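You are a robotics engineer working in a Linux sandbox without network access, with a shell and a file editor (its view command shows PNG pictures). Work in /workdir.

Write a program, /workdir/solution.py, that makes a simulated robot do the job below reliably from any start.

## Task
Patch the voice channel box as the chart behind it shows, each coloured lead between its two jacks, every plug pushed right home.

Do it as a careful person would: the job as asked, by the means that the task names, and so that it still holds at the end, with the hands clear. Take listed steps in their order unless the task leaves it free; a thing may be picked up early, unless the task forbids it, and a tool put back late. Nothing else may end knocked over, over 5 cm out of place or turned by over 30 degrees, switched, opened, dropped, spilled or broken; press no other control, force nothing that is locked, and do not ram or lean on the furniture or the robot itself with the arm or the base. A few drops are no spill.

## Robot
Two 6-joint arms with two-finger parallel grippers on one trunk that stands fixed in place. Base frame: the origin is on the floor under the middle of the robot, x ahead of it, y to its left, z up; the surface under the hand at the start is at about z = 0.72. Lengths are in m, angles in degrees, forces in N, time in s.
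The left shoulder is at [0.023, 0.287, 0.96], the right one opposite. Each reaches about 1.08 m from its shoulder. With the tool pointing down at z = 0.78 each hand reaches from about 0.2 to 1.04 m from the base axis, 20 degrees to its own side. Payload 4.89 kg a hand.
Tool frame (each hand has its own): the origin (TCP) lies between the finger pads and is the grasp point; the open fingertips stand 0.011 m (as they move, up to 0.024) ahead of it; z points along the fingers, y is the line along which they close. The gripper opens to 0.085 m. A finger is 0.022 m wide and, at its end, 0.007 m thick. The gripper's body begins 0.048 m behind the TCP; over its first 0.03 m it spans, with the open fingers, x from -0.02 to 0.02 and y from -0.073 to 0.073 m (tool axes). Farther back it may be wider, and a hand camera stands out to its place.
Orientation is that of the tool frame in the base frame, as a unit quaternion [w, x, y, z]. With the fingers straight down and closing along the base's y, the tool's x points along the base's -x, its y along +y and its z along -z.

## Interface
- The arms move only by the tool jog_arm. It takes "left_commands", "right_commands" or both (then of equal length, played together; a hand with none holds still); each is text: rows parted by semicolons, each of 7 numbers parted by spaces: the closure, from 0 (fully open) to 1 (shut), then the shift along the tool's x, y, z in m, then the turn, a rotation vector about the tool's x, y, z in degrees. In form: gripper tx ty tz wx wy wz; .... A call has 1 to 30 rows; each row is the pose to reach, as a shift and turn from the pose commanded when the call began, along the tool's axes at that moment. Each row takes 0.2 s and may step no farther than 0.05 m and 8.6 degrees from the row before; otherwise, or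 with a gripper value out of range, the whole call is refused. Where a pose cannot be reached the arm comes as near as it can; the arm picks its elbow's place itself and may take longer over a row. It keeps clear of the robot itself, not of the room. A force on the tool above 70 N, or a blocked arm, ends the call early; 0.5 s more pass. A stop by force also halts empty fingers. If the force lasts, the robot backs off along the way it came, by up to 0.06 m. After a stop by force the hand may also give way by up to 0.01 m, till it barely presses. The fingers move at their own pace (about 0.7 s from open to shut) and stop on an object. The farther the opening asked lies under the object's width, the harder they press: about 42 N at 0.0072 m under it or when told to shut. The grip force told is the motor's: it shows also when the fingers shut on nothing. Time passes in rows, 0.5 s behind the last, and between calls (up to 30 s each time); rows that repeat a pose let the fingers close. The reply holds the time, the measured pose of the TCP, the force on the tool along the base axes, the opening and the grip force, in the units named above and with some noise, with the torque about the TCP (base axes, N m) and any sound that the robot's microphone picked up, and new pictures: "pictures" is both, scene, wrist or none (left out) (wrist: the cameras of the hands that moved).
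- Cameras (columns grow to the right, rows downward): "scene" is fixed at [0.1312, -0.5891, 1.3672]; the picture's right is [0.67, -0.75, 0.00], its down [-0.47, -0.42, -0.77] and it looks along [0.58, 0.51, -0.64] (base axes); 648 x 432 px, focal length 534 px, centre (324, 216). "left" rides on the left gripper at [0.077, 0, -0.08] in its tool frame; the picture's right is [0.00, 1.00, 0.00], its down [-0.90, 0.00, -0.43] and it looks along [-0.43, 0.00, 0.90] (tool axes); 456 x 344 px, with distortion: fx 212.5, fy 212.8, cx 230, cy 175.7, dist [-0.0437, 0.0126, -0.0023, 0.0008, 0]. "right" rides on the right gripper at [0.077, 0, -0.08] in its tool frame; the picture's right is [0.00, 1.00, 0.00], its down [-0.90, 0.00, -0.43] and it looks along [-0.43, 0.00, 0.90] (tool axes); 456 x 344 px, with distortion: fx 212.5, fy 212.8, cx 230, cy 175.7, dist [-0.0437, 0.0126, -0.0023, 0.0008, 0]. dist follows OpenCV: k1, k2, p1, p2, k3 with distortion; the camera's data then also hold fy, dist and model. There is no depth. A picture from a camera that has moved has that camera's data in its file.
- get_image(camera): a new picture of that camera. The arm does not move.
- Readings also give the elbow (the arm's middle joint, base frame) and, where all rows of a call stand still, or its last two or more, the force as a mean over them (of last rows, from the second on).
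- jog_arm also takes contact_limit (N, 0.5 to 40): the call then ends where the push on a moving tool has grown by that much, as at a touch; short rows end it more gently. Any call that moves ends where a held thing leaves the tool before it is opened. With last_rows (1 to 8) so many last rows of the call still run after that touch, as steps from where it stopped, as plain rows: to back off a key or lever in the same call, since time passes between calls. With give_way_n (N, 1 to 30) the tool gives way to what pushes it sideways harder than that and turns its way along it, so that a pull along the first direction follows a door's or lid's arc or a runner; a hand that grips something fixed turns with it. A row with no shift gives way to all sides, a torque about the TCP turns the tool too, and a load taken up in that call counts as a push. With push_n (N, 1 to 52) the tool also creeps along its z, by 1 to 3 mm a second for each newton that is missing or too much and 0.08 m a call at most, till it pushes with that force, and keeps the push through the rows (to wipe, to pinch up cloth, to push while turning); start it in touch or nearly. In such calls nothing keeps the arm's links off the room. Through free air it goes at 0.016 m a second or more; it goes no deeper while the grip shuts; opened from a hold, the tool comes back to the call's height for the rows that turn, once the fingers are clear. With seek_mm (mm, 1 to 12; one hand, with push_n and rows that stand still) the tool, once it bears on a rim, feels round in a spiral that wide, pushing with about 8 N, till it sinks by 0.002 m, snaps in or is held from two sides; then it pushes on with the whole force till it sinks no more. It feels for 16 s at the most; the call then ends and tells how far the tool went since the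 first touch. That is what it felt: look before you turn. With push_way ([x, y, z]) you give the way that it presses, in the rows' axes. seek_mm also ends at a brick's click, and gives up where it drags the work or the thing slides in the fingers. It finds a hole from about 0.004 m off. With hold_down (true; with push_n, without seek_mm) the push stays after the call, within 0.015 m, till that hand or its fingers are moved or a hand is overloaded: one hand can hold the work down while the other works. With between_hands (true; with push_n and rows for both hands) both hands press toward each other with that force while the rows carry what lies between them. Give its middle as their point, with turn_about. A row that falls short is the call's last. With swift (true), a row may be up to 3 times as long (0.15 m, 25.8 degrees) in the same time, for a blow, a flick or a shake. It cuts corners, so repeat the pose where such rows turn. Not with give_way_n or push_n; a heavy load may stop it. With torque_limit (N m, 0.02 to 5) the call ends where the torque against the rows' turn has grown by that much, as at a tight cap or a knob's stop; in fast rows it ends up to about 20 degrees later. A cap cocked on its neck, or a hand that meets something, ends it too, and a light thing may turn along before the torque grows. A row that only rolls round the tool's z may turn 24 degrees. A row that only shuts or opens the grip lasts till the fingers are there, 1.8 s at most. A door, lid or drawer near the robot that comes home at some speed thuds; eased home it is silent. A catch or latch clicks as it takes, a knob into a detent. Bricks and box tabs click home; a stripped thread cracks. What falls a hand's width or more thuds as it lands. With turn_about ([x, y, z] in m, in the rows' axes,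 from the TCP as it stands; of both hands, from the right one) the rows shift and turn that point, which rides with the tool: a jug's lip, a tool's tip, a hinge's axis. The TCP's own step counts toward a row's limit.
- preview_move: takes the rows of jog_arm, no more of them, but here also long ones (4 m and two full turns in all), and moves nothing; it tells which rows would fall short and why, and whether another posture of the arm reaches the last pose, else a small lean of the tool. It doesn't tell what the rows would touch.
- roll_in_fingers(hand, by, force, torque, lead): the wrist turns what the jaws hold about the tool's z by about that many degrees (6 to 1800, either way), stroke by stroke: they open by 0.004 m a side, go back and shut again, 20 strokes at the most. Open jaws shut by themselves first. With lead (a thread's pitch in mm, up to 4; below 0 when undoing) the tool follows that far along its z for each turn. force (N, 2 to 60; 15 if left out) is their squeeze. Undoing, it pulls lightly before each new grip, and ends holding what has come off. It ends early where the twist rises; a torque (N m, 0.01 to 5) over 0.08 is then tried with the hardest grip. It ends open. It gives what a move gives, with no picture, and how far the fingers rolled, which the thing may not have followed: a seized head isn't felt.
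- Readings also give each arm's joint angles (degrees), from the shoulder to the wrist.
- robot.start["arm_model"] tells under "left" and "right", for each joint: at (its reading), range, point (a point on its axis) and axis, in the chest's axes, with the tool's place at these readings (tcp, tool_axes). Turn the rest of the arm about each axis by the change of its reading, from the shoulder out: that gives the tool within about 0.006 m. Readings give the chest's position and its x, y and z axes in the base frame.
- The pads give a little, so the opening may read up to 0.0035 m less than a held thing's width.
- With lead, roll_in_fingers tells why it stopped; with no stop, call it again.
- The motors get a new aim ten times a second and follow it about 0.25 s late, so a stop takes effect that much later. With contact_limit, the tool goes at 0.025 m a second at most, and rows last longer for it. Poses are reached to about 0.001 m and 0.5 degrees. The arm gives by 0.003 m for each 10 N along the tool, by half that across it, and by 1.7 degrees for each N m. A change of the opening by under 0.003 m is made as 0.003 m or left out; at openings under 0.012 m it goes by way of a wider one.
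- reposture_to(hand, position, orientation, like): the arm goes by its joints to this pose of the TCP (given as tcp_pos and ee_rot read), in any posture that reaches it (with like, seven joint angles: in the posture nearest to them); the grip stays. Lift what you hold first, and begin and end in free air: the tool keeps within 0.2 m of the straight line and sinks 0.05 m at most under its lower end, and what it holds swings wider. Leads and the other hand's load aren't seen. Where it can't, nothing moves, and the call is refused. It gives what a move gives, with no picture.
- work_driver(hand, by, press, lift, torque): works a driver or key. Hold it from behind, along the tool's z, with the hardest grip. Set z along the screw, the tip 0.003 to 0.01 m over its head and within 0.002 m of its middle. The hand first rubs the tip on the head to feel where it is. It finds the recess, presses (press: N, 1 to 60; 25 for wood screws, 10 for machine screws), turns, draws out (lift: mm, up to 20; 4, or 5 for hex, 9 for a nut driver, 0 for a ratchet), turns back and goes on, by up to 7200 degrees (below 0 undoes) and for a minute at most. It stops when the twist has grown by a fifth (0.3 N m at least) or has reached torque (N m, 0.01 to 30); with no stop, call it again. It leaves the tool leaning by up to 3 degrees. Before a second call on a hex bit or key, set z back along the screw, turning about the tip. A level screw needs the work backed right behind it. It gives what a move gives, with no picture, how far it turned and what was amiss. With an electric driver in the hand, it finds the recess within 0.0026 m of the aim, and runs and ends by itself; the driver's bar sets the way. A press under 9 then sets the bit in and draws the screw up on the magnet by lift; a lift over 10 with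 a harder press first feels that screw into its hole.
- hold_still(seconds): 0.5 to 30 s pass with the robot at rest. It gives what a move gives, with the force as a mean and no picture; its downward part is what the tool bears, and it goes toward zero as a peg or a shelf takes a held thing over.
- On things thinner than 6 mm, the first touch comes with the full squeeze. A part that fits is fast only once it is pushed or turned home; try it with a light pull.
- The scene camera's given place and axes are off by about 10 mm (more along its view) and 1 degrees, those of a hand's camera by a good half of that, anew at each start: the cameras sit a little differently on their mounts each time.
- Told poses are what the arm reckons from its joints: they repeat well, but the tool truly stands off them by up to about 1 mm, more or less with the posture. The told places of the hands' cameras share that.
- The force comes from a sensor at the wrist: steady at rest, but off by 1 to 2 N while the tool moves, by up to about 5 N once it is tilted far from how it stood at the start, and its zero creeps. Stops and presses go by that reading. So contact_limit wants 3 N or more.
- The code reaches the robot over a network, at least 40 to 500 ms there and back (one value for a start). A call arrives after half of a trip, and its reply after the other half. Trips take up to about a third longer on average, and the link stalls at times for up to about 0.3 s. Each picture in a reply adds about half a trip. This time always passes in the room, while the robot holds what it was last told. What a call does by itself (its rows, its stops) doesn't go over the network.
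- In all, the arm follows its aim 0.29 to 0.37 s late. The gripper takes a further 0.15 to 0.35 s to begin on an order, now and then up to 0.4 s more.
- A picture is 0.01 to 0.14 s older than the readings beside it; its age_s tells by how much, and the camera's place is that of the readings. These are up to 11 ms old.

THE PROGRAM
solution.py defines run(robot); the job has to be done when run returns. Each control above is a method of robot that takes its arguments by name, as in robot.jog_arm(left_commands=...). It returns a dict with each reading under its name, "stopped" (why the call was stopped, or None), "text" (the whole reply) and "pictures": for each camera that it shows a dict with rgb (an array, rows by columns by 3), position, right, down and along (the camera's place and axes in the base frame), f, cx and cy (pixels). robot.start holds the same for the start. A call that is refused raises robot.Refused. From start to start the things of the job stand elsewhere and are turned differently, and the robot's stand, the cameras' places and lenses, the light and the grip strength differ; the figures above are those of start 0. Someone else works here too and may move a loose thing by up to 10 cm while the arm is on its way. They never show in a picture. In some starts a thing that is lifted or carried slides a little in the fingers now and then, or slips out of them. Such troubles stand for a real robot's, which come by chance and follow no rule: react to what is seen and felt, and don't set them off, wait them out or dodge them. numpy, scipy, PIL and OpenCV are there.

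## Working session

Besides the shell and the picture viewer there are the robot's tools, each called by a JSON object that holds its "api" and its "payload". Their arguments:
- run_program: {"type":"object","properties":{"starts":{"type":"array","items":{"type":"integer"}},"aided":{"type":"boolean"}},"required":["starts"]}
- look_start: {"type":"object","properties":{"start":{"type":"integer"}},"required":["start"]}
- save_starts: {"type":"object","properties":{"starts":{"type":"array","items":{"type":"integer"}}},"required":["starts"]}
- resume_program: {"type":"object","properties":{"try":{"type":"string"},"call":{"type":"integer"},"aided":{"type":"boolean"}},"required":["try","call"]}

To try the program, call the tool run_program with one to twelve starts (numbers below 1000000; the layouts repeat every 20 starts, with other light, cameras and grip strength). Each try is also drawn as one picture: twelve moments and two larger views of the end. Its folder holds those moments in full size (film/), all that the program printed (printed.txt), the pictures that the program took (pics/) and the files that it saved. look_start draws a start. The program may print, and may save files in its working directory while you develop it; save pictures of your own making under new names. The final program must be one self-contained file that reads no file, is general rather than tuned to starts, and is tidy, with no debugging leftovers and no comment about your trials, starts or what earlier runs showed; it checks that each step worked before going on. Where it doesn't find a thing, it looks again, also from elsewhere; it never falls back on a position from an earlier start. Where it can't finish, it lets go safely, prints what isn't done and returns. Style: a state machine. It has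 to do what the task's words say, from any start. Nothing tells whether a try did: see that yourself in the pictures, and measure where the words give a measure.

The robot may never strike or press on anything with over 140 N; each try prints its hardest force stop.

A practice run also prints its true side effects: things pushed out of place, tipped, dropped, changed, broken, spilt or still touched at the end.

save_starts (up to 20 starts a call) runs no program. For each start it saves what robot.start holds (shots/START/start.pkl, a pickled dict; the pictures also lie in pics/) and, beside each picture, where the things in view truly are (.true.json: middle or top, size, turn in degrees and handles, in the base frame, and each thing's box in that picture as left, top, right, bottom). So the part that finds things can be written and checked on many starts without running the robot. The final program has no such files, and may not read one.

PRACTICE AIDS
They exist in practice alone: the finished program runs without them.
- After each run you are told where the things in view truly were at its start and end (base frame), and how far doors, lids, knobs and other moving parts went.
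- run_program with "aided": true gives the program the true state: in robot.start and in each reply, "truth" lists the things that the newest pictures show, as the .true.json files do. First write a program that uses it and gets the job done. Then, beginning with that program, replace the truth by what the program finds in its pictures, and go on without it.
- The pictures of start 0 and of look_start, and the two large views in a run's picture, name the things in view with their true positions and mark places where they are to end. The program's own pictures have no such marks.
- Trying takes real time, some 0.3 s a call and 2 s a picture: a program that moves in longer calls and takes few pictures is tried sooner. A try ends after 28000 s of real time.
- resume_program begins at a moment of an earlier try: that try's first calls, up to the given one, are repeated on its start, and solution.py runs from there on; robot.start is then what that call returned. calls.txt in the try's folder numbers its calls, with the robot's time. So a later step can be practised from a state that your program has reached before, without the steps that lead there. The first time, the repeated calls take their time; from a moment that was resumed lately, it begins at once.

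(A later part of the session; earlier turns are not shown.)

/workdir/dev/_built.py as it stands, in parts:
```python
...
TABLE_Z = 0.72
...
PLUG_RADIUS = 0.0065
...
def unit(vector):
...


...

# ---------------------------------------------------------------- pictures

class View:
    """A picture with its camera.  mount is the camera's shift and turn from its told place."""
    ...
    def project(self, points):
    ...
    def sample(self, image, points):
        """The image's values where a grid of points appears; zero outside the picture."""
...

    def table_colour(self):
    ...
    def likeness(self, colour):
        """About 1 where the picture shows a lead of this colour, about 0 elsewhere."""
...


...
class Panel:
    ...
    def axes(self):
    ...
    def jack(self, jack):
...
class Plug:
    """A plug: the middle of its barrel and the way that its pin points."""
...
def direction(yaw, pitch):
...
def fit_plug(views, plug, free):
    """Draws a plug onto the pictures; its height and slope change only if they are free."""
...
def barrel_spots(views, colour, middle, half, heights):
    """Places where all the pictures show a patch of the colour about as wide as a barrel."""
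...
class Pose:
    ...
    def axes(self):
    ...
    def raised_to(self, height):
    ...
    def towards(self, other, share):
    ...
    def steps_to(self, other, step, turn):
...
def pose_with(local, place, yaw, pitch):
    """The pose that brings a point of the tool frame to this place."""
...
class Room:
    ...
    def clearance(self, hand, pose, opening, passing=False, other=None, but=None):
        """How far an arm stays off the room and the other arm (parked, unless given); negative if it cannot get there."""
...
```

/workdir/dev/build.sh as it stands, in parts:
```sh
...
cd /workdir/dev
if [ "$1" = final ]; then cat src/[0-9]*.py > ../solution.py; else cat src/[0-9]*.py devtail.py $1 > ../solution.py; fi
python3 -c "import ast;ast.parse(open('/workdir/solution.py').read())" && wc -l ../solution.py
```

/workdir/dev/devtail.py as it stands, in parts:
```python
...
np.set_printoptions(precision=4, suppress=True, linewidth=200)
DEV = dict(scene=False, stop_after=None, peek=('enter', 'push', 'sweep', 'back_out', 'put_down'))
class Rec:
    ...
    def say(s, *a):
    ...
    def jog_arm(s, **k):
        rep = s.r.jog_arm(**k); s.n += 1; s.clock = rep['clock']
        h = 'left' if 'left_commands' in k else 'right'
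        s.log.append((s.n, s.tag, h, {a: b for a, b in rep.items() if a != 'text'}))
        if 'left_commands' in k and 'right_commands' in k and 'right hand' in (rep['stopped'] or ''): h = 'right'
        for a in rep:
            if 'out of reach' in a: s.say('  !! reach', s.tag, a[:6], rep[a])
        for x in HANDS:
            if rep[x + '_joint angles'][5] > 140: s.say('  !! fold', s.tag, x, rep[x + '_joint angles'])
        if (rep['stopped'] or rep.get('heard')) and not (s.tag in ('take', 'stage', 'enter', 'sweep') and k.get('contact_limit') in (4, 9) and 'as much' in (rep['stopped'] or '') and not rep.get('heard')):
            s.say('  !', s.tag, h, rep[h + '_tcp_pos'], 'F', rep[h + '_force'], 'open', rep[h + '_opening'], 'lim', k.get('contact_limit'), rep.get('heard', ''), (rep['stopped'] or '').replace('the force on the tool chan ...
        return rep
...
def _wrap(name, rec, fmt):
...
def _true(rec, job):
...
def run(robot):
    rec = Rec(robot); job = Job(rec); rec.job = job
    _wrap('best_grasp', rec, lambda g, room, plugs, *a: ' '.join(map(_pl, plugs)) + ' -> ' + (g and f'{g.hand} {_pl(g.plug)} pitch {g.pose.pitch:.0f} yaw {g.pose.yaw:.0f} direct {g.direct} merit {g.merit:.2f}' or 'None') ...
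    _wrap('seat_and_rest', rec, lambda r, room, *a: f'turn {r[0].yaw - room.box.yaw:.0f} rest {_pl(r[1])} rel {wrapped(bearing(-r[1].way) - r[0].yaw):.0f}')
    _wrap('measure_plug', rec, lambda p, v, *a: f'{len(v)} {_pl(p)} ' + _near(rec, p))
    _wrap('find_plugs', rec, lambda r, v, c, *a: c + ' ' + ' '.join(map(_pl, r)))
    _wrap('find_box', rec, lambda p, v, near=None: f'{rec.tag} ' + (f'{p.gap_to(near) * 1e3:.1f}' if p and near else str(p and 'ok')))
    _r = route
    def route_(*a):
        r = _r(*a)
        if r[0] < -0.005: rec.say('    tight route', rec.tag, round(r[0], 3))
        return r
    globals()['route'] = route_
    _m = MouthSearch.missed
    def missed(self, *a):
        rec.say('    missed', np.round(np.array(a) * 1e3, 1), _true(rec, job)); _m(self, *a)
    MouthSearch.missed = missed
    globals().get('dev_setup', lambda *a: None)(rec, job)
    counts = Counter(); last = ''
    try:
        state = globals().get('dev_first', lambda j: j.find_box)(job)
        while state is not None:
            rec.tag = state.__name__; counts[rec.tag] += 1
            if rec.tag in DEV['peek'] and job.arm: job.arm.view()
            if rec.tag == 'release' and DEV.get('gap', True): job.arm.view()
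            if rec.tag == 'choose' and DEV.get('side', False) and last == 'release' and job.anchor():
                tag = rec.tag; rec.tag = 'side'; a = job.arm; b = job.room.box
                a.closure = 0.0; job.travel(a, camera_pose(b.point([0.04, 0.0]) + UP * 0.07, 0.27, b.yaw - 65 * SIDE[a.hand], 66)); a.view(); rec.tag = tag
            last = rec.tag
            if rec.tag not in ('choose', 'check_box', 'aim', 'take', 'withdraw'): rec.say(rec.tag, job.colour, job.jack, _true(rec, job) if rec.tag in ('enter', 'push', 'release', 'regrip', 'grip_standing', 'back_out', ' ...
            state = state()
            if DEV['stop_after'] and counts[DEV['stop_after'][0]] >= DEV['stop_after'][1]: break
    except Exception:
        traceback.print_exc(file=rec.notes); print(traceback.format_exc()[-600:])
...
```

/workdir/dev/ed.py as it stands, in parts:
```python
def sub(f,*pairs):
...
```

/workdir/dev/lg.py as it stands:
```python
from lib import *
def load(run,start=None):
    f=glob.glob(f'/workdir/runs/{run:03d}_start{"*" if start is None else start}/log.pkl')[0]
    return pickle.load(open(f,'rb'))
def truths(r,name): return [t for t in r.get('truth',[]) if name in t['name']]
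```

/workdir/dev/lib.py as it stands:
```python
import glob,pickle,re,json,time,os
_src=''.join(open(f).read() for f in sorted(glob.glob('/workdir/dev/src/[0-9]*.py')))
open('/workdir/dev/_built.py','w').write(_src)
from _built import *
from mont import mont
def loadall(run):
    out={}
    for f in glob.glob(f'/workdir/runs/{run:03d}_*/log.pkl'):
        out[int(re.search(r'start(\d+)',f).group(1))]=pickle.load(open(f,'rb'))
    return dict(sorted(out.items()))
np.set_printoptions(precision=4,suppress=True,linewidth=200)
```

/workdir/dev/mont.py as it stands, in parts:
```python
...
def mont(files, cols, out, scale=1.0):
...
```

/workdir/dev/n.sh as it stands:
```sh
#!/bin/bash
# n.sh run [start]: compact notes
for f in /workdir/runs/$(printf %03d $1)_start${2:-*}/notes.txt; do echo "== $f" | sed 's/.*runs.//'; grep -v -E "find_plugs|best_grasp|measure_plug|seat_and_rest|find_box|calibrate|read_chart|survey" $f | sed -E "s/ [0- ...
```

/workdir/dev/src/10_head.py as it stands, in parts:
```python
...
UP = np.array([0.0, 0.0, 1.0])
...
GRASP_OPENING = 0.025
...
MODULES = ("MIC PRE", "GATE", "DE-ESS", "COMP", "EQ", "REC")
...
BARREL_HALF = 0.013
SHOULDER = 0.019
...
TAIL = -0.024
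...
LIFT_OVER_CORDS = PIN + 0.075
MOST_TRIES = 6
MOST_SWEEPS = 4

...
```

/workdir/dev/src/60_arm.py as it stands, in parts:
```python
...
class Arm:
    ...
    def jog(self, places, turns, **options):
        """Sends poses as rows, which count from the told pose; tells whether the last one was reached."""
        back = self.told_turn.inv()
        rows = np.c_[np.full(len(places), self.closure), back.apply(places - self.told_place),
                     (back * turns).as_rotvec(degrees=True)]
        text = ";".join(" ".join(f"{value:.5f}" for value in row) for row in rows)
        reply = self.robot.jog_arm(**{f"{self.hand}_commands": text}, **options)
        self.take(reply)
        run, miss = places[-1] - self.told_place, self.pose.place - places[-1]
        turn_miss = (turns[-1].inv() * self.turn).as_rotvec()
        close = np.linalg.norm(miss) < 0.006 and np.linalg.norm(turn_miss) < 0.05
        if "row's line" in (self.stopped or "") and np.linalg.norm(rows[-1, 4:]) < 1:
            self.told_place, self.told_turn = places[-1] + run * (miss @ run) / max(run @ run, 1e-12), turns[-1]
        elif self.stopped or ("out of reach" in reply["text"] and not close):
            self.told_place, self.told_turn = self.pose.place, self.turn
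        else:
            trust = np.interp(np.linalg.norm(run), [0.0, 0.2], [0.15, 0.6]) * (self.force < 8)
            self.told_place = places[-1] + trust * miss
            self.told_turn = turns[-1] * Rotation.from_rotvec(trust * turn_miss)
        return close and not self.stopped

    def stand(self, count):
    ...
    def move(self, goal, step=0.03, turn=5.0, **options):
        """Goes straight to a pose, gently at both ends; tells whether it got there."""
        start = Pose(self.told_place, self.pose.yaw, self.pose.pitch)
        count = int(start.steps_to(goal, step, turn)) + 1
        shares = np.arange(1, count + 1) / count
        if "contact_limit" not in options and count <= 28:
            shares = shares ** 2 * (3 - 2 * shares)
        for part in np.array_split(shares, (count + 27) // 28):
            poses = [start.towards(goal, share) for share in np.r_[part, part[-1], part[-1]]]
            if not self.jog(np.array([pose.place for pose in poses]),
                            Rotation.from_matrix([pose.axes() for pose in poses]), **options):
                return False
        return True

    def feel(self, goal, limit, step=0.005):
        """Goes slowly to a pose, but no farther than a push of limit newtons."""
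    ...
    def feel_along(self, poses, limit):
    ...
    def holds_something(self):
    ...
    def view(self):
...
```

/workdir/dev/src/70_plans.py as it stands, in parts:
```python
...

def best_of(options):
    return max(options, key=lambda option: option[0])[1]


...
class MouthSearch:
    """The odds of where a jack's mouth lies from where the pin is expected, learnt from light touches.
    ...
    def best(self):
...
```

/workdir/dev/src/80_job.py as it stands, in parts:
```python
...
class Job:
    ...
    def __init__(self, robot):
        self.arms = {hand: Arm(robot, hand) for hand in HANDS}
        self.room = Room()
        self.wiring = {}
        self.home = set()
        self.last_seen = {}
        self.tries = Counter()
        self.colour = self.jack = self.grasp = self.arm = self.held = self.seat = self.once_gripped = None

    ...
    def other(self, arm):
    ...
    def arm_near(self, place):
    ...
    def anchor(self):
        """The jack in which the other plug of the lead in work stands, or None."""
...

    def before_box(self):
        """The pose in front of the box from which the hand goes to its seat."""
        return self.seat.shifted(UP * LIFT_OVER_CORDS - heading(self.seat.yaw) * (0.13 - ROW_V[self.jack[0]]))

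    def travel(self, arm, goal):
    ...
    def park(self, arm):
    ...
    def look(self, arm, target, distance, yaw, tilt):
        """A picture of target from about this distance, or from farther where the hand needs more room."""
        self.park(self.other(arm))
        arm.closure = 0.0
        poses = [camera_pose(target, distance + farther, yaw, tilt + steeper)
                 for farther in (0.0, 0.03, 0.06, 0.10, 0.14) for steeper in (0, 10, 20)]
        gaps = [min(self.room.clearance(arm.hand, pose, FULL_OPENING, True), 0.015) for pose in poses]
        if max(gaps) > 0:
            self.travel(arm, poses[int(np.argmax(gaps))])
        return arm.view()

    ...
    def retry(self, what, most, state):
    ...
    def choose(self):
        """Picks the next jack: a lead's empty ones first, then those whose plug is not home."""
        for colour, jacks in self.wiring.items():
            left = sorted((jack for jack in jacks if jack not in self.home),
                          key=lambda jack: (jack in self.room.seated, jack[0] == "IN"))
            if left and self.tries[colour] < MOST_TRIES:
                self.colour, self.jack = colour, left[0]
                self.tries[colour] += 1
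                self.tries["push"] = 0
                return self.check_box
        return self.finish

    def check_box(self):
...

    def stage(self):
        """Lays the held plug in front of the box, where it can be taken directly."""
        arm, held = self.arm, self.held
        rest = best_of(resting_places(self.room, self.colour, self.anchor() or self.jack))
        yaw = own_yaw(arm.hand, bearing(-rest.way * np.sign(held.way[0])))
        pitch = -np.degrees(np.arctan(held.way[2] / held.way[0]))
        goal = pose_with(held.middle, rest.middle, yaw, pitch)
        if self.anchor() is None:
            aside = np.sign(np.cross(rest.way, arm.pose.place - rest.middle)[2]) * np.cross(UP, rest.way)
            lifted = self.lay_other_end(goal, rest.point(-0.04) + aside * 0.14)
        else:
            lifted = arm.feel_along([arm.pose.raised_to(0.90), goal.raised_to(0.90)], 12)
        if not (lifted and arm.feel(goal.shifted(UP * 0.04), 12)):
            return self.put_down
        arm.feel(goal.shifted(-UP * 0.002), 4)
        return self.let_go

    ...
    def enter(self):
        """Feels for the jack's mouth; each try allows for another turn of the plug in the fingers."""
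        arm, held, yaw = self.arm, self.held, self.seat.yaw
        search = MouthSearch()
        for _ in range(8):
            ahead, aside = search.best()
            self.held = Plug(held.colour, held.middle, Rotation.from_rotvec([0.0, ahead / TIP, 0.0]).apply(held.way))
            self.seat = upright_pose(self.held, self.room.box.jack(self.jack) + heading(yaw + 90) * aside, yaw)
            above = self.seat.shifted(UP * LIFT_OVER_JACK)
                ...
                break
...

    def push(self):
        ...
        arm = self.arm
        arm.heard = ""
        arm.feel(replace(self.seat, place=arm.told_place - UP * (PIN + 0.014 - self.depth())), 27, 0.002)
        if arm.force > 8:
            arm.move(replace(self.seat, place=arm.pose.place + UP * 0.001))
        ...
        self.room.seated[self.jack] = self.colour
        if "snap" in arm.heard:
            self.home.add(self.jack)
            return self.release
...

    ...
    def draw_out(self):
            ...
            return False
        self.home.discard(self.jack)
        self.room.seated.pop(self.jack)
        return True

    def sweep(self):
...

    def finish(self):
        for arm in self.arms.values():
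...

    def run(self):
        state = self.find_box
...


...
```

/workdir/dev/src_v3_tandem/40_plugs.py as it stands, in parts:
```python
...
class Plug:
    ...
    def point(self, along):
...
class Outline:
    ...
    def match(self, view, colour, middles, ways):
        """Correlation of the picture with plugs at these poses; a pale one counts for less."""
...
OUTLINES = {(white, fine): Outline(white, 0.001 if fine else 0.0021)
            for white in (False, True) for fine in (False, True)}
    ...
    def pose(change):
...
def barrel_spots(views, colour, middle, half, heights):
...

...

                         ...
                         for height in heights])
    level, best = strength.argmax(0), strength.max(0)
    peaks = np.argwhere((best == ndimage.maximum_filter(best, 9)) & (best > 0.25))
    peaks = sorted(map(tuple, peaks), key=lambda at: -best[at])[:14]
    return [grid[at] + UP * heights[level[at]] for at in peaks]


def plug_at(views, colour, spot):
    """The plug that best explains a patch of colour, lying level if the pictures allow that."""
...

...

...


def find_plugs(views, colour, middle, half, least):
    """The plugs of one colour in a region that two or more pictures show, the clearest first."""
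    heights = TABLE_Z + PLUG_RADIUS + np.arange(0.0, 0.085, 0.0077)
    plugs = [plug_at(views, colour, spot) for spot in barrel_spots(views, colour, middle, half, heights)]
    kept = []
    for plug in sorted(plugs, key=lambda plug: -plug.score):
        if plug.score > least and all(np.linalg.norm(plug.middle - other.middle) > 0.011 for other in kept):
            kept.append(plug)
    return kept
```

```bash
cd /workdir/dev; python3 - <<'E'
from lg import *
st,log=load(35,1)
V={n:View(r['pictures'][h],r['ctx']['arms'][h][3]) for n,t,h,r in log if 'ctx' in r}
m=np.array([0.614,-0.022,0.734])
heights = TABLE_Z + PLUG_RADIUS + np.arange(0.0, 0.085, 0.0077)
ims=[]
for a,b in ((86,89),(119,123),(133,137),(203,207),(209,213)):
    if a not in V or b not in V: print('no',a,b,[k for k in V if abs(k-a)<9]); continue
    vs=[V[a],V[b]]
    print(a,b,[ (round(np.linalg.norm(v.place-m),3), round(np.degrees(np.arccos(unit(v.place-m)[2])))) for v in vs], [np.round(v.table_colour()) for v in vs])
    sp=barrel_spots(vs,'blue',m,(0.09,0.09),heights); print(np.array(sp))
    p=fit_plug(vs,Plug('blue',m,direction(np.radians(119),np.radians(-14))),True); print(p)
    for v in vs:
        c=v.project(m); L=cv2.getRectSubPix(v.likeness('blue'),(100,80),(float(c[0]),float(c[1])))[::-1,::-1]
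        ims.append(cv2.resize(np.repeat((L*200).clip(0,255).astype(np.uint8)[...,None],3,2),(300,240)))
mont(ims,4,'z.png',1)
E
```

```text
86 89 [(np.float64(0.321), 23), (np.float64(0.216), 51)] [array([111., 115., 117.], dtype=float32), array([106., 109., 111.], dtype=float32)]
[[ 0.678  -0.028   0.765 ]
 [ 0.676  -0.002   0.765 ]
 [ 0.704   0.004   0.7496]
 [ 0.594  -0.008   0.7419]
 [ 0.704  -0.01    0.8035]]
Plug(colour='blue', middle=array([ 0.5976, -0.0082,  0.7365]), way=array([-0.6706,  0.6903, -0.2718]), score=0.9519988920225386)
119 123 [(np.float64(0.362), 2), (np.float64(0.207), 49)] [array([117., 121., 123.], dtype=float32), array([110., 113., 115.], dtype=float32)]
[[ 0.676  -0.002   0.765 ]
 [ 0.678  -0.028   0.765 ]
 [ 0.616  -0.026   0.8035]
 [ 0.704  -0.022   0.765 ]
 [ 0.698   0.002   0.7496]]
Plug(colour='blue', middle=array([ 0.6143, -0.0214,  0.734 ]), way=array([-0.4639,  0.8559, -0.2286]), score=0.9352188769402555)
133 137 [(np.float64(0.362), 1), (np.float64(0.206), 49)] [array([115., 119., 121.], dtype=float32), array([115., 118., 120.], dtype=float32)]
[[ 0.678  -0.002   0.765 ]
 [ 0.678  -0.028   0.765 ]
 [ 0.616  -0.026   0.8035]
 [ 0.704  -0.024   0.7573]]
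Plug(colour='blue', middle=array([ 0.614 , -0.0214,  0.7341]), way=array([-0.4721,  0.8536, -0.2202]), score=0.9414074824967595)
203 207 [(np.float64(0.362), 1), (np.float64(0.264), 50)] [array([113., 117., 119.], dtype=float32), array([118., 122., 123.], dtype=float32)]
[[ 0.678   0.      0.765 ]
 [ 0.68   -0.026   0.765 ]
 [ 0.704  -0.026   0.7265]
 [ 0.704   0.      0.7419]]
Plug(colour='blue', middle=array([ 0.6141, -0.0213,  0.7335]), way=array([-0.4841,  0.8511, -0.2034]), score=0.9366457626095559)
no 209 213 [203, 207, 211, 213, 217]
```

View /workdir/dev/z.png

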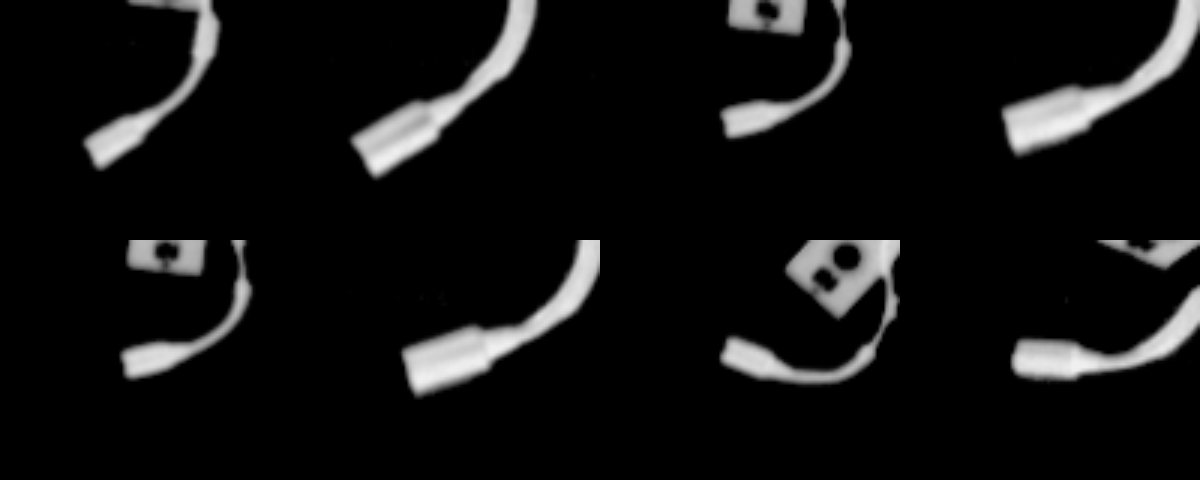

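```bash
cd /workdir/dev; cp -r src src_v4; python3 - <<'E'
from ed import sub
sub('src/10_head.py',
 ("MOST_TRIES = 6\n","HOME_WITHIN = 0.0009\nMOST_TRIES = 14\n"))
sub('src/40_plugs.py',
 (("    level, best = strength.argmax(0)","def plug_at"),
'''    level, best = strength.argmax(0), strength.max(0)
    peaks = np.argwhere((best == ndimage.maximum_filter(best, 9)) & (best > 0.25))
    peaks = sorted(map(tuple, peaks), key=lambda at: -best[at])[:10]
    return [grid[at] + UP * heights[level[at]] for at in peaks]


'''),
 (("def find_plugs","    kept = []"),
'''def find_plugs(views, colour, middle, half, least):
    """The plugs of one colour that two or more pictures show at middle and round it, the clearest first."""
    heights = TABLE_Z + PLUG_RADIUS + np.arange(0.0, 0.085, 0.0077)
    spots = [spot for band in np.split(heights, [3]) for spot in barrel_spots(views, colour, middle, half, band)]
    plugs = [plug_at(views, colour, spot) for spot in spots + [middle]]
'''),
 ("    return kept\n",'''    return kept


def proud_by(view, foot):
    """How far a plug stands out of its jack, told by the edge that its barrel's top rim makes in a close picture."""
    toward = unit((view.place - foot) * [1, 1, 0])
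    proud, angle = np.mgrid[-0.0025:0.0061:0.00025, -1.1:1.11:0.1][..., None]
    rim = (foot + UP * (SHOULDER + BARREL_HALF + proud)
           + PLUG_RADIUS * (toward * np.cos(angle) + np.cross(UP, toward) * np.sin(angle)))
    edge = ndimage.gaussian_filter1d(np.sqrt(view.sample(view.rgb, rim)), 1.5, axis=0, order=1)
    return proud[np.argmax(np.sqrt(np.linalg.norm(edge, axis=-1)).mean(1)), 0, 0]


def standing_score(views, colour, foot):
    """How well the clearest of some pictures shows a plug of this colour standing in a jack."""
    shifts = np.mgrid[-0.002:0.0021:0.001, -0.002:0.0021:0.001, -0.001:0.0011:0.001].reshape(3, -1).T
    middles, ways = foot + UP * SHOULDER + shifts, np.tile(-UP, (len(shifts), 1))
    return max(OUTLINES[colour == "white", True].match(view, colour, middles, ways).max() for view in views)
'''))
sub('src/60_arm.py',
 ('''        reply = self.robot.jog_arm(**{f"{self.hand}_commands": text}, **options)
''','''        try:
            reply = self.robot.jog_arm(**{f"{self.hand}_commands": text}, **options)
        except self.robot.Refused:
            return False
'''),
 (("        count = int(start.steps_to","        return True\n\n    def feel("),
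'''        lean = (Rotation.from_matrix(start.axes()).inv() * self.told_turn).as_rotvec(degrees=True)
        count = int(start.steps_to(goal, step, turn) + np.linalg.norm(lean) / turn) + 1
        shares = np.arange(1, count + 1) / count
        if "contact_limit" not in options and count <= 28:
            shares = shares ** 2 * (3 - 2 * shares)
        for part in np.array_split(shares, (count + 27) // 28):
            part = np.r_[part, part[-1], part[-1]]
            poses = [start.towards(goal, share) for share in part]
            turns = (Rotation.from_matrix([pose.axes() for pose in poses])
                     * Rotation.from_rotvec(np.outer(1 - part, lean), degrees=True))
            if not self.jog(np.array([pose.place for pose in poses]), turns, **options):
                return False
'''))
sub('src/70_plans.py',
 ("def best_of(options):",'''def taut_line(room, hand, held, jack, lying):
    """Two poses on a steep line from a seated plug, the second beyond its cord's reach; lying is the hand's pose at the table."""
    top = room.box.jack(jack) + UP * (SHOULDER - TAIL)
    way = unit(unit((lying.place - top) * [1, 1, 0]) + UP * 1.7)
    for lean in (50, 35, 20, 0):
        poses = [pose_with(held.point(TAIL), top + way * length, lying.yaw, -lean * np.sign(held.way[0]))
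                 for length in (0.17, 0.33)]
        if all(room.clearance(hand, pose, GRASP_OPENING) > 0.02 for pose in poses):
            break
    return poses


def best_of(options):'''))
sub('src/80_job.py',
 ("                return self.check_box\n        return self.finish\n","                return self.check_box\n        return self.inspect\n"),
 ('''            lifted = arm.feel_along([arm.pose.raised_to(0.90), goal.raised_to(0.90)], 12)
''','''            lifted = self.straighten_cord(goal)
'''),
 ("    def stage(self):",'''    def straighten_cord(self, goal):
        """Draws the cord taut from its seated plug, for a bend in it would pull the held plug back to the box."""
        arm = self.arm
        slack, taut = taut_line(self.room, arm.hand, self.held, self.anchor(), goal)
        if not arm.feel_along([arm.pose.raised_to(0.92), slack], 8):
            return False
        arm.feel(taut, 3.5, 0.003)
        arm.stand(10)
        return arm.holds_something() and arm.feel_along([slack, goal.raised_to(0.88)], 8)

    def stage(self):'''),
 ('''        search = MouthSearch()
''','''        arm.heard = ""
        search = MouthSearch()
'''),
 ('''        arm.heard = ""
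        arm.feel(replace(self.seat, place=arm.told_place''','''        arm.feel(replace(self.seat, place=arm.told_place'''),
 ('''        if "snap" in arm.heard:
''','''        snapped = "snap" in arm.heard or self.jack in self.doubted
        if snapped and proud_by(arm.view(), self.room.box.jack(self.jack)) < HOME_WITHIN:
'''),
 ("        self.home = set()\n","        self.home, self.doubted = set(), set()\n"),
 ('''        self.home.discard(self.jack)
        self.room.seated.pop(self.jack)
        return True
''','''        self.count_as_empty()
        return True
'''),
 ('''        self.home.discard(self.jack)
        self.room.seated.pop(self.jack)
        return self.release
''','''        self.count_as_empty()
        return self.release
'''),
 ("    def before_box(self):",'''    def count_as_empty(self):
        self.home.discard(self.jack)
        self.doubted.discard(self.jack)
        self.room.seated.pop(self.jack)

    def before_box(self):'''),
 ('''        self.park(self.other(arm))
        if not self.travel(arm, self.before_box()''','''        arm.heard = ""
        self.park(self.other(arm))
        if not self.travel(arm, self.before_box()'''),
 (("    def finish(self):","    def run(self):"),
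'''    def inspect(self):
        """Looks at the box from three sides; a plug that does not show in its jack is taken in hand again."""
        box = self.room.box
        views = [self.look(self.arm_near(box.middle), box.middle + UP * 0.02, 0.27, box.yaw + yaw, 52) for yaw in (-35, 0, 35)]
        scores = {jack: standing_score(views, self.room.seated[jack], box.jack(jack)) for jack in self.home - self.doubted}
        unseen = {jack for jack, score in scores.items() if score < 0.0}
        self.home -= unseen
        self.doubted |= unseen
        return self.retry("inspect", 3, self.choose) if unseen else self.finish

    def finish(self):
        for arm in self.arms.values():
            self.park(arm)
        if not self.wiring:
            print("Not done: the box or its chart could not be read, so no lead is patched.")
        for colour, jacks in self.wiring.items():
            for row, column in set(jacks) - self.home:
                print(f"Not done: the {colour} plug is not home in {MODULES[column]} {row}.")
        return None

'''))
sub('devtail.py',
 ("    _r = route\n","    _wrap('proud_by', rec, lambda p, *a: f'{p * 1e3:.1f} ' + _true(rec, job))\n    _wrap('standing_score', rec, lambda p, v, c, *a: f'{c} {p:.2f}')\n    _r = route\n"),
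 ("            if rec.tag == 'release' and DEV.get('gap', True): job.arm.view()\n",""),
 ("peek=('enter', 'push', 'sweep', 'back_out', 'put_down')","peek=('push', 'back_out', 'put_down')"),
 ("        rep = s.r.jog_arm(**k); s.n += 1;","        try: rep = s.r.jog_arm(**k)\n        except s.Refused as e: s.say('  !! refused', e); raise\n        s.n += 1;"))
E
sed -i 's/printf %03d $1/printf %03d $((10#$1))/; s/read_chart|survey"/read_chart|survey|standing_score"/' n.sh; ./build.sh
```

```text
1597 ../solution.py
```

{"api": "run_program", "payload": {"starts": [1,3,8,9,10,11,12,13], "aided": true}}

```text
start 1: the program ran to its end; ended at 1905 s after 770 calls; force stops 0; side effects: none; picture: runs/037_start1/film.png
truly, at the start (base frame, m): red jumper lead middle [0.692, 0.177, 0.723]; red jumper plug middle [0.574, 0.188, 0.727], turned -115.0 degrees; red jumper plug middle [0.59, 0.221, 0.727], turned -115.0 degrees; yellow jumper lead middle [0.668, -0.225, 0.723]; yellow jumper plug middle [0.561, -0.178, 0.727], turned -105.0 degrees; yellow jumper plug middle [0.552, -0.213, 0.727], turned -105.0 degrees; white jumper lead middle [0.875, 0.243, 0.723]; white jumper plug middle [0.769, 0.29, 0.727], turned -123.0 degrees; white jumper plug middle [0.789, 0.32, 0.727], turned -123.0 degrees; blue jumper lead middle [0.633, -0.118, 0.723]; blue jumper plug middle [0.527, -0.074, 0.727], turned -80.0 degrees; blue jumper plug middle [0.533, -0.109, 0.727], turned -80.0 degrees; low diffuser block middle [0.635, 0.425, 0.747], turned -87.0 degrees; low diffuser block middle [0.71, 0.425, 0.747], turned -88.0 degrees; tall diffuser block middle [0.785, 0.425, 0.772], turned -94.0 degrees; medium diffuser block middle [0.71, 0.5,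 0.76], turned -87.0 degrees
truly, at the end (base frame, m): red jumper lead middle [0.682, 0.109, 0.801]; red jumper plug middle [0.712, 0.113, 0.772], turned -77.0 degrees; red jumper plug middle [0.682, 0.026, 0.772], turned -128.0 degrees; yellow jumper lead middle [0.762, -0.027, 0.826]; yellow jumper plug middle [0.693, -0.055, 0.772], turned 7.0 degrees; yellow jumper plug middle [0.724, 0.032, 0.772], turned -126.0 degrees; white jumper lead middle [0.72, -0.086, 0.826]; white jumper plug middle [0.735, -0.049, 0.772], turned -108.0 degrees; white jumper plug middle [0.688, -0.015, 0.772], turned -82.0 degrees; blue jumper lead middle [0.712, -0.051, 0.796]; blue jumper plug middle [0.729, -0.009, 0.772], turned -42.0 degrees; blue jumper plug middle [0.699, -0.096, 0.772], turned 99.0 degrees; china door knob middle [0.42, -0.55, 0.733], turned -90.0 degrees; frame thumb nut middle [0.42, -0.615, 0.727], turned -90.0 degrees; hinge post middle [0.501, -0.477, 0.741], turned -90.0 degrees; door plinth middle [0.545, -0.645, 0.74], turned -90.0 degrees
proud home 8 t 1905 locate 14 stage 2 put_down 1 reach_in 1 unplug 1 regrip 2 sweep 1

start 3: the program ran to its end; ended at 1840 s after 650 calls; force stops 0; side effects: none; picture: runs/037_start3/film.png
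truly, at the start (base frame, m): red jumper lead middle [0.689, 0.175, 0.723]; red jumper plug middle [0.573, 0.16, 0.727], turned -91.0 degrees; red jumper plug middle [0.574, 0.196, 0.727], turned -91.0 degrees; yellow jumper lead middle [0.766, -0.402, 0.723]; yellow jumper plug middle [0.668, -0.339, 0.727], turned -113.0 degrees; yellow jumper plug middle [0.654, -0.372, 0.727], turned -113.0 degrees; white jumper lead middle [0.779, 0.306, 0.723]; white jumper plug middle [0.665, 0.281, 0.727], turned -87.0 degrees; white jumper plug middle [0.663, 0.317, 0.727], turned -87.0 degrees; blue jumper lead middle [0.633, -0.199, 0.723]; blue jumper plug middle [0.52, -0.206, 0.727], turned -50.0 degrees; blue jumper plug middle [0.543, -0.233, 0.727], turned -50.0 degrees; low diffuser block middle [0.585, 0.375, 0.747], turned -87.0 degrees; voice channel box middle [0.674, -0.048, 0.743], turned -85.0 degrees; low diffuser block middle [0.66, 0.375, 0.747], turned -88.0 degrees; tall diffuser block middle [0.735, 0.375, 0.772], turned -94.0 degrees
truly, at the end (base frame, m): red jumper lead middle [0.676, 0.005, 0.871]; red jumper plug middle [0.632, -0.032, 0.772], turned 6.0 degrees; red jumper plug middle [0.667, 0.054, 0.772], turned -80.0 degrees; yellow jumper lead middle [0.671, -0.086, 0.81]; yellow jumper plug middle [0.64, -0.113, 0.772], turned 128.0 degrees; yellow jumper plug middle [0.674, -0.028, 0.772], turned -131.0 degrees; white jumper lead middle [0.65, -0.141, 0.84]; white jumper plug middle [0.682, -0.109, 0.772], turned -101.0 degrees; white jumper plug middle [0.637, -0.073, 0.772], turned 127.0 degrees; blue jumper lead middle [0.703, -0.113, 0.815]; blue jumper plug middle [0.644, -0.154, 0.772], turned 143.0 degrees; blue jumper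 plug middle [0.678, -0.069, 0.772], turned -45.0 degrees; china door knob middle [0.37, -0.6, 0.733], turned -90.0 degrees; hinge post middle [0.451, -0.527, 0.741], turned -90.0 degrees; frame thumb nut middle [0.37, -0.665, 0.727], turned -90.0 degrees; door plinth middle [0.495, -0.695, 0.74], turned -90.0 degrees
proud home 8 t 1840 locate 13 stage 5 measure_box 6 regrip 1

start 8: the program ran to its end; ended at 1188 s after 460 calls; force stops 0; side effects: none; picture: runs/037_start8/film.png
truly, at the start (base frame, m): red jumper lead middle [0.635, 0.079, 0.723]; red jumper plug middle [0.524, 0.058, 0.727], turned -112.0 degrees; red jumper plug middle [0.537, 0.092, 0.727], turned -112.0 degrees; yellow jumper lead middle [0.773, -0.357, 0.723]; yellow jumper plug middle [0.671, -0.301, 0.727], turned -110.0 degrees; yellow jumper plug middle [0.658, -0.335, 0.727], turned -110.0 degrees; white jumper lead middle [0.637, 0.206, 0.723]; white jumper plug middle [0.521, 0.209, 0.727], turned -100.0 degrees; white jumper plug middle [0.527, 0.244, 0.727], turned -100.0 degrees; blue jumper lead middle [0.666, -0.18, 0.723]; blue jumper plug middle [0.549, -0.173, 0.727], turned -67.0 degrees; blue jumper plug middle [0.563, -0.207, 0.727], turned -67.0 degrees; low diffuser block middle [0.635, 0.375, 0.747], turned -87.0 degrees; low diffuser block middle [0.71, 0.375, 0.747], turned -88.0 degrees; tall diffuser block middle [0.785, 0.375, 0.772], turned -94.0 degrees; short diffuser block middle [0.635, 0.45, 0.735], turned -94.0 degrees
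truly, at the end (base frame, m): red jumper lead middle [0.732, 0.069, 0.799]; red jumper plug middle [0.774, 0.072, 0.772], turned -79.0 degrees; red jumper plug middle [0.733, -0.01, 0.772], turned -91.0 degrees; yellow jumper lead middle [0.77, -0.063, 0.809]; yellow jumper plug middle [0.734, -0.093, 0.772], turned 135.0 degrees; yellow jumper plug middle [0.775, -0.01, 0.772], turned -135.0 degrees; white jumper lead middle [0.753, -0.12, 0.81]; white jumper plug middle [0.776, -0.092, 0.772], turned -104.0 degrees; white jumper plug middle [0.733, -0.052, 0.772], turned 90.0 degrees; blue jumper lead middle [0.792, -0.133, 0.804]; blue jumper plug middle [0.776, -0.051, 0.772], turned -134.0 degrees; blue jumper plug middle [0.735, -0.133, 0.772], turned -122.0 degrees; china door knob middle [0.42, -0.6, 0.733], turned -90.0 degrees; hinge post middle [0.501, -0.527, 0.741], turned -90.0 degrees; frame thumb nut middle [0.42, -0.665, 0.727], turned -90.0 degrees; door plinth middle [0.545, -0.695, 0.74], turned -90.0 degrees
proud home 8 t 1188 locate 9 stage 1

start 9: the program ran to its end; ended at 1335 s after 515 calls; force stops 0; side effects: none; picture: runs/037_start9/film.png
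truly, at the start (base frame, m): red jumper lead middle [0.654, 0.127, 0.723]; red jumper plug middle [0.57, 0.047, 0.727], turned -56.0 degrees; red jumper plug middle [0.549, 0.077, 0.727], turned -56.0 degrees; yellow jumper lead middle [0.637, -0.145, 0.723]; yellow jumper plug middle [0.529, -0.189, 0.727], turned -59.0 degrees; yellow jumper plug middle [0.548, -0.22, 0.727], turned -59.0 degrees; white jumper lead middle [0.651, 0.281, 0.723]; white jumper plug middle [0.568, 0.199, 0.727], turned -54.0 degrees; white jumper plug middle [0.547, 0.229, 0.727], turned -54.0 degrees; blue jumper lead middle [0.809, -0.194, 0.723]; blue jumper plug middle [0.701, -0.239, 0.727], turned -59.0 degrees; blue jumper plug middle [0.72, -0.269, 0.727], turned -59.0 degrees; low diffuser block middle [0.635, 0.375, 0.747], turned -87.0 degrees; tall diffuser block middle [0.785, 0.375, 0.772], turned -94.0 degrees; low diffuser block middle [0.71, 0.375, 0.747], turned -88.0 degrees; medium diffuser block middle [0.71, 0.45, 0.76], turned -87.0 degrees
truly, at the end (base frame, m): red jumper lead middle [0.711, 0.044, 0.874]; red jumper plug middle [0.721, -0.015, 0.772], turned 36.0 degrees; red jumper plug middle [0.748, 0.074, 0.772], turned -74.0 degrees; yellow jumper lead middle [0.797, -0.041, 0.807]; yellow jumper plug middle [0.735, -0.095, 0.772], turned 102.0 degrees; yellow jumper plug middle [0.762, -0.007, 0.772], turned -125.0 degrees; white jumper lead middle [0.77, -0.113, 0.826]; white jumper plug middle [0.728, -0.055, 0.772], turned -82.0 degrees; white jumper plug middle [0.777, -0.088, 0.772], turned 85.0 degrees; blue jumper lead middle [0.791, -0.101, 0.8]; blue jumper plug middle [0.742, -0.136, 0.772], turned 116.0 degrees; blue jumper plug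 middle [0.769, -0.047, 0.772], turned -80.0 degrees; china door knob middle [0.42, -0.6, 0.733], turned -90.0 degrees; hinge post middle [0.501, -0.527, 0.741], turned -90.0 degrees; frame thumb nut middle [0.42, -0.665, 0.727], turned -90.0 degrees; door plinth middle [0.545, -0.695, 0.74], turned -90.0 degrees
proud home 8 t 1335 measure_box 5 locate 10 stage 2

start 10: the program ran to its end; ended at 2890 s after 1312 calls; force stops 0; side effects: none; picture: runs/037_start10/film.png
truly, at the start (base frame, m): red jumper lead middle [0.771, 0.202, 0.723]; red jumper plug middle [0.657, 0.175, 0.727], turned -86.0 degrees; red jumper plug middle [0.655, 0.211, 0.727], turned -86.0 degrees; yellow jumper lead middle [0.839, -0.295, 0.723]; yellow jumper plug middle [0.738, -0.24, 0.727], turned -88.0 degrees; yellow jumper plug middle [0.739, -0.276, 0.727], turned -88.0 degrees; white jumper lead middle [0.764, 0.306, 0.723]; white jumper plug middle [0.656, 0.262, 0.727], turned -77.0 degrees; white jumper plug middle [0.648, 0.297, 0.727], turned -77.0 degrees; blue jumper lead middle [0.616, -0.279, 0.723]; blue jumper plug middle [0.54, -0.191, 0.727], turned -130.0 degrees; blue jumper plug middle [0.517, -0.218, 0.727], turned -130.0 degrees; bell dome middle [0.68, -0.535, 0.729], turned -90.0 degrees; hinge post middle [0.501, -0.527, 0.741], turned -90.0 degrees; low diffuser block middle [0.635, 0.375, 0.747], turned -87.0 degrees; locking pin middle [0.675, -0.61, 0.745], turned -90.0 degrees
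truly, at the end (base frame, m): red jumper lead middle [0.691, 0.056, 0.841]; red jumper plug middle [0.727, 0.063, 0.772], turned -78.0 degrees; red jumper plug middle [0.694, -0.023, 0.771], turned -154.0 degrees; yellow jumper lead middle [0.598, -0.054, 0.724]; yellow jumper plug middle [0.506, -0.072, 0.727], turned -41.0 degrees; yellow jumper plug middle [0.494, -0.043, 0.727], turned -85.0 degrees; white jumper lead middle [0.714, -0.099, 0.868]; white jumper plug middle [0.745, -0.1, 0.772], turned -101.0 degrees; white jumper plug middle [0.699, -0.064, 0.772], turned -130.0 degrees; blue jumper lead middle [0.757, -0.113, 0.807]; blue jumper plug middle [0.741, -0.059, 0.772], turned -124.0 degrees; blue jumper plug middle [0.708, -0.145, 0.772], turned 52.0 degrees; china door knob middle [0.42, -0.6, 0.733], turned -90.0 degrees; hinge post middle [0.501, -0.527, 0.741], turned -90.0 degrees; frame thumb nut middle [0.42, -0.665, 0.727], turned -90.0 degrees; door plinth middle [0.545, -0.695, 0.74], turned -90.0 degrees
Not done: the yellow plug is not home in EQ IN.
Not done: the yellow plug is not home in DE-ESS OUT.
proud r[0, -1] y[-45, -45] home 6 t 2890 locate 25 stage 5 regrip 2

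start 11: the program ran to its end; ended at 1502 s after 569 calls; force stops 0; side effects: none; picture: runs/037_start11/film.png
truly, at the start (base frame, m): red jumper lead middle [0.631, 0.224, 0.723]; red jumper plug middle [0.52, 0.202, 0.727], turned -114.0 degrees; red jumper plug middle [0.535, 0.234, 0.727], turned -114.0 degrees; yellow jumper lead middle [0.631, -0.184, 0.723]; yellow jumper plug middle [0.526, -0.135, 0.727], turned -106.0 degrees; yellow jumper plug middle [0.516, -0.169, 0.727], turned -106.0 degrees; white jumper lead middle [0.662, 0.327, 0.723]; white jumper plug middle [0.548, 0.349, 0.727], turned -110.0 degrees; white jumper plug middle [0.56, 0.383, 0.727], turned -110.0 degrees; blue jumper lead middle [0.833, -0.142, 0.723]; blue jumper plug middle [0.736, -0.13, 0.727], turned -105.0 degrees; blue jumper plug middle [0.727, -0.164, 0.727], turned -105.0 degrees; low diffuser block middle [0.635, 0.475, 0.747], turned -87.0 degrees; low diffuser block middle [0.71, 0.475, 0.747], turned -88.0 degrees; tall diffuser block middle [0.785, 0.475, 0.772], turned -94.0 degrees; voice channel box middle [0.718, 0.09, 0.743], turned -81.0 degrees
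truly, at the end (base frame, m): red jumper lead middle [0.653, 0.183, 0.805]; red jumper plug middle [0.705, 0.191, 0.772], turned -76.0 degrees; red jumper plug middle [0.676, 0.104, 0.772], turned -38.0 degrees; yellow jumper lead middle [0.704, 0.076, 0.802]; yellow jumper plug middle [0.717, 0.11, 0.772], turned -127.0 degrees; yellow jumper plug middle [0.688, 0.023, 0.772], turned 80.0 degrees; white jumper lead middle [0.723, 0.009, 0.807]; white jumper plug middle [0.73, 0.029, 0.772], turned -106.0 degrees; white jumper plug middle [0.682, 0.064, 0.772], turned -22.0 degrees; blue jumper lead middle [0.671, 0.034, 0.795]; blue jumper plug middle [0.723, 0.07, 0.772], turned 4.0 degrees; blue jumper plug middle [0.694, -0.018, 0.772], turned 73.0 degrees; china door knob middle [0.42, -0.5, 0.733], turned -90.0 degrees; frame thumb nut middle [0.42, -0.565, 0.727], turned -90.0 degrees; door plinth middle [0.545, -0.595, 0.74], turned -90.0 degrees; hinge post middle [0.501, -0.427, 0.741], turned -90.0 degrees
proud home 8 t 1502 measure_box 6 locate 10 put_down 1 back_out 1 stage 1 regrip 1

start 12: the program ran to its end; ended at 2019 s after 692 calls; force stops 0; side effects: none; picture: runs/037_start12/film.png
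truly, at the start (base frame, m): red jumper lead middle [0.682, 0.177, 0.723]; red jumper plug middle [0.575, 0.131, 0.727], turned -75.0 degrees; red jumper plug middle [0.566, 0.166, 0.727], turned -75.0 degrees; yellow jumper lead middle [0.645, -0.242, 0.723]; yellow jumper plug middle [0.538, -0.197, 0.727], turned -104.0 degrees; yellow jumper plug middle [0.529, -0.232, 0.727], turned -104.0 degrees; white jumper lead middle [0.841, 0.291, 0.723]; white jumper plug middle [0.728, 0.263, 0.727], turned -85.0 degrees; white jumper plug middle [0.725, 0.299, 0.727], turned -85.0 degrees; blue jumper lead middle [0.87, -0.264, 0.723]; blue jumper plug middle [0.757, -0.237, 0.727], turned -94.0 degrees; blue jumper plug middle [0.754, -0.273, 0.727], turned -94.0 degrees; low diffuser block middle [0.635, 0.375, 0.747], turned -87.0 degrees; low diffuser block middle [0.71, 0.375, 0.747], turned -88.0 degrees; tall diffuser block middle [0.785, 0.375, 0.772], turned -94.0 degrees; short diffuser block middle [0.635, 0.45, 0.735], turned -94.0 degrees
truly, at the end (base frame, m): red jumper lead middle [0.722, 0.044, 0.877]; red jumper plug middle [0.724, -0.005, 0.772], turned 61.0 degrees; red jumper plug middle [0.742, 0.086, 0.772], turned -68.0 degrees; yellow jumper lead middle [0.737, -0.03, 0.798]; yellow jumper plug middle [0.764, 0.007, 0.772], turned -121.0 degrees; yellow jumper plug middle [0.746, -0.084, 0.772], turned 105.0 degrees; white jumper lead middle [0.758, -0.098, 0.824]; white jumper plug middle [0.787, -0.072, 0.772], turned -90.0 degrees; white jumper plug middle [0.735, -0.044, 0.772], turned 149.0 degrees; blue jumper lead middle [0.746, -0.057, 0.796]; blue jumper plug middle [0.758, -0.123, 0.772], turned 122.0 degrees; blue jumper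 plug middle [0.775, -0.033, 0.772], turned 32.0 degrees; china door knob middle [0.42, -0.6, 0.733], turned -90.0 degrees; hinge post middle [0.501, -0.527, 0.741], turned -90.0 degrees; frame thumb nut middle [0.42, -0.665, 0.727], turned -90.0 degrees; door plinth middle [0.545, -0.695, 0.74], turned -90.0 degrees
proud home 8 t 2019 locate 12 stage 3 put_down 1 regrip 10 sweep 4

start 13: the program ran to its end; ended at 2184 s after 744 calls; force stops 0; side effects: none; picture: runs/037_start13/film.png
truly, at the start (base frame, m): red jumper lead middle [0.66, 0.218, 0.723]; red jumper plug middle [0.567, 0.148, 0.727], turned -62.0 degrees; red jumper plug middle [0.55, 0.18, 0.727], turned -62.0 degrees; yellow jumper lead middle [0.639, -0.156, 0.723]; yellow jumper plug middle [0.524, -0.143, 0.727], turned -67.0 degrees; yellow jumper plug middle [0.539, -0.176, 0.727], turned -67.0 degrees; white jumper lead middle [0.725, 0.317, 0.723]; white jumper plug middle [0.616, 0.275, 0.727], turned -78.0 degrees; white jumper plug middle [0.609, 0.31, 0.727], turned -78.0 degrees; blue jumper lead middle [0.797, -0.144, 0.723]; blue jumper plug middle [0.686, -0.107, 0.727], turned -99.0 degrees; blue jumper plug middle [0.681, -0.142, 0.727], turned -99.0 degrees; low diffuser block middle [0.635, 0.475, 0.747], turned -87.0 degrees; low diffuser block middle [0.71, 0.475, 0.747], turned -88.0 degrees; short diffuser block middle [0.635, 0.55, 0.735], turned -94.0 degrees; medium diffuser block middle [0.71, 0.55, 0.76], turned -87.0 degrees
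truly, at the end (base frame, m): red jumper lead middle [0.785, 0.125, 0.868]; red jumper plug middle [0.74, 0.089, 0.772], turned 12.0 degrees; red jumper plug middle [0.767, 0.177, 0.772], turned -75.0 degrees; yellow jumper lead middle [0.808, 0.015, 0.83]; yellow jumper plug middle [0.781, 0.096, 0.772], turned -120.0 degrees; yellow jumper plug middle [0.753, 0.008, 0.772], turned -124.0 degrees; white jumper lead middle [0.782, -0.011, 0.799]; white jumper plug middle [0.795, 0.015, 0.772], turned -77.0 degrees; white jumper plug middle [0.78, 0.039, 0.774], turned -77.0 degrees; blue jumper lead middle [0.815, 0.009, 0.798]; blue jumper plug middle [0.76, -0.032, 0.772], turned 97.0 degrees; blue jumper plug middle [0.788, 0.056, 0.772], turned -78.0 degrees; china door knob middle [0.42, -0.5, 0.733], turned -90.0 degrees; frame thumb nut middle [0.42, -0.565, 0.727], turned -90.0 degrees; door plinth middle [0.545, -0.595, 0.74], turned -90.0 degrees; hinge post middle [0.501, -0.427, 0.741], turned -90.0 degrees
Not done: the white plug is not home in COMP IN.
proud w[0, 2] home 7 t 2184 locate 20 measure_box 2 stage 1 regrip 1 reach_in 1
```

```bash
cd /workdir/dev; ./n.sh 37 10 | grep -v tight | sed -n '/yellow/,$p' | head -60; grep -A400 "locate yellow" ../runs/037_start10/notes.txt | grep -E "best_grasp|measure_plug|seat_and" | head -40| cut -c1-200
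```

```text
[355] locate yellow O2 
[382] stage yellow O2 
[392] let_go yellow O2 
[397] locate yellow O2 
[448] locate yellow O2 
[508] locate yellow O2 
[553] locate yellow O2 
[614] locate yellow O2 
[673] locate yellow O2 
[719] locate yellow O2 
[776] locate yellow O2 
[847] locate yellow O2 
[893] locate yellow O2 
[950] locate yellow O2 
[1014] locate yellow O2 
[1056] locate yellow O2 
[1114] locate red O0 
[1139] stage red O0 
[1149] let_go red O0 
[1154] locate red O0 
[1175] carry red O0 
[1184] line_up red O0 
[1186] enter red O0 true 3.1 0.8 111.4 tilt 3 pitch 45
[1188] missed [0.5 0. 0.2] true 2.1 1.0 35.4 tilt 4 pitch 46
[1191] missed [4. 0. 1.] true 3.1 0.8 35.4 tilt 8 pitch 50
[1194] missed [7. 0. 1.5] true 4.0 0.6 35.4 tilt 12 pitch 54
[1197] missed [10. 0. 2.1] true 5.0 0.4 34.4 tilt 15 pitch 57
[1201] push red O0 true 0.9 0.2 26.4 tilt 2 pitch 40
[1202] ! push left [0.7084, 0.0594, 0.7953] F [-4.0, 2.0, 25.3] o132 lim 27 snap 
[1204] proud_by -0.8 true 0.7 -0.8 6.4 tilt 1 pitch 40
[1204] release red O0 true 0.7 -0.8 6.4 tilt 1 pitch 40
[1211] locate red I2 
[1236] stage red I2 
[1241] ! stage left [0.5648, 0.0302, 1.1134] F [4.5, 1.3, -2.4] o145 lim 3.5 r26 contact
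[1248] let_go red I2 
[1253] locate red I2 
[1276] carry red I2 
[1279] line_up red I2 
[1281] enter red I2 true 41.8 81.4 6.4 tilt 0 pitch 45
[1283] missed [0.5 0. 0.3] true 1.6 -0.0 35.4 tilt 4 pitch 46
[1286] missed [4. 0. 0.1] true 2.5 -0.1 35.4 tilt 7 pitch 50
[1289] missed [8. 0. 0.8] true 3.5 -0.2 35.4 tilt 11 pitch 55
[1293] push red I2 true 0.5 -0.9 25.4 tilt 0 pitch 41
[1294] ! push left [0.6744, -0.0249, 0.794] F [1.3, 0.0, 21.2] o145 lim 27 snap 
[1296] proud_by -1.5 true 0.5 -0.9 5.4 tilt 0 pitch 41
[1296] release red I2 true 0.5 -0.9 5.4 tilt 0 pitch 41
[1300] inspect red I2 
[1311] finish red I2 
[367 973s]     best_grasp (0.754,-0.275,0.726 b-178 e0 s0.89) (0.754,-0.239,0.726 b-179 e0 s0.89) -> right (0.754,-0.275,0.726 b-178 e0 s0.89) pitch 0 yaw 2 direct False merit 0.80
[376 989s]     measure_plug 3 (0.754,-0.274,0.726 b-179 e0 s0.94) err along 1.4 side 1.6 up 0.5 rise 0
[446 1152s]     best_grasp  -> None
[505 1262s]     best_grasp  -> None
[551 1357s]     best_grasp  -> None
[612 1462s]     best_grasp  -> None
[670 1568s]     best_grasp  -> None
[717 1652s]     best_grasp  -> None
[774 1752s]     best_grasp  -> None
[844 1878s]     best_grasp  -> None
[891 1963s]     best_grasp  -> None
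[948 2062s]     best_grasp  -> None
[1011 2177s]     best_grasp  -> None
[1054 2257s]     best_grasp  -> None
[1111 2356s]     best_grasp  -> None
[1126 2389s]     best_grasp (0.668,0.212,0.726 b-176 e0 s0.93) (0.670,0.177,0.726 b-176 e0 s0.92) -> left (0.668,0.212,0.726 b-176 e0 s0.93) pitch 0 yaw 4 direct False merit 0.79
[1133 2400s]     measure_plug 3 (0.668,0.213,0.726 b-176 e0 s0.93) err along -0.3 side 1.0 up 0.5 rise 0
[1162 2486s]     best_grasp (0.507,0.144,0.726 b137 e0 s0.94) (0.492,0.045,0.726 b-159 e0 s0.94) -> left (0.507,0.144,0.726 b137 e0 s0.94) pitch -45 yaw -43 direct True merit 1.73
[1169 2499s]     measure_plug 3 (0.507,0.145,0.728 b137 e3 s0.94) err along -0.9 side 0.3 up -1.8 rise -3
[1175 2517s]     seat_and_rest turn 5 rest (0.613,0.263,0.726 b120 e0 s0.00) rel -71
[1221 2644s]     best_grasp (0.663,0.190,0.726 b149 e0 s0.90) -> left (0.663,0.190,0.726 b149 e0 s0.90) pitch 0 yaw -31 direct False merit 0.79
[1230 2660s]     measure_plug 3 (0.664,0.191,0.727 b149 e-8 s0.94) err along 0.8 side 0.3 up 2.7 rise 4
[1261 2755s]     best_grasp (0.504,0.014,0.726 b-152 e0 s0.93) -> left (0.504,0.014,0.726 b-152 e0 s0.93) pitch -45 yaw 28 direct True merit 1.80
[1270 2772s]     measure_plug 3 (0.503,0.015,0.730 b-150 e-3 s0.93) err along -0.3 side 1.8 up -0.9 rise -4
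```

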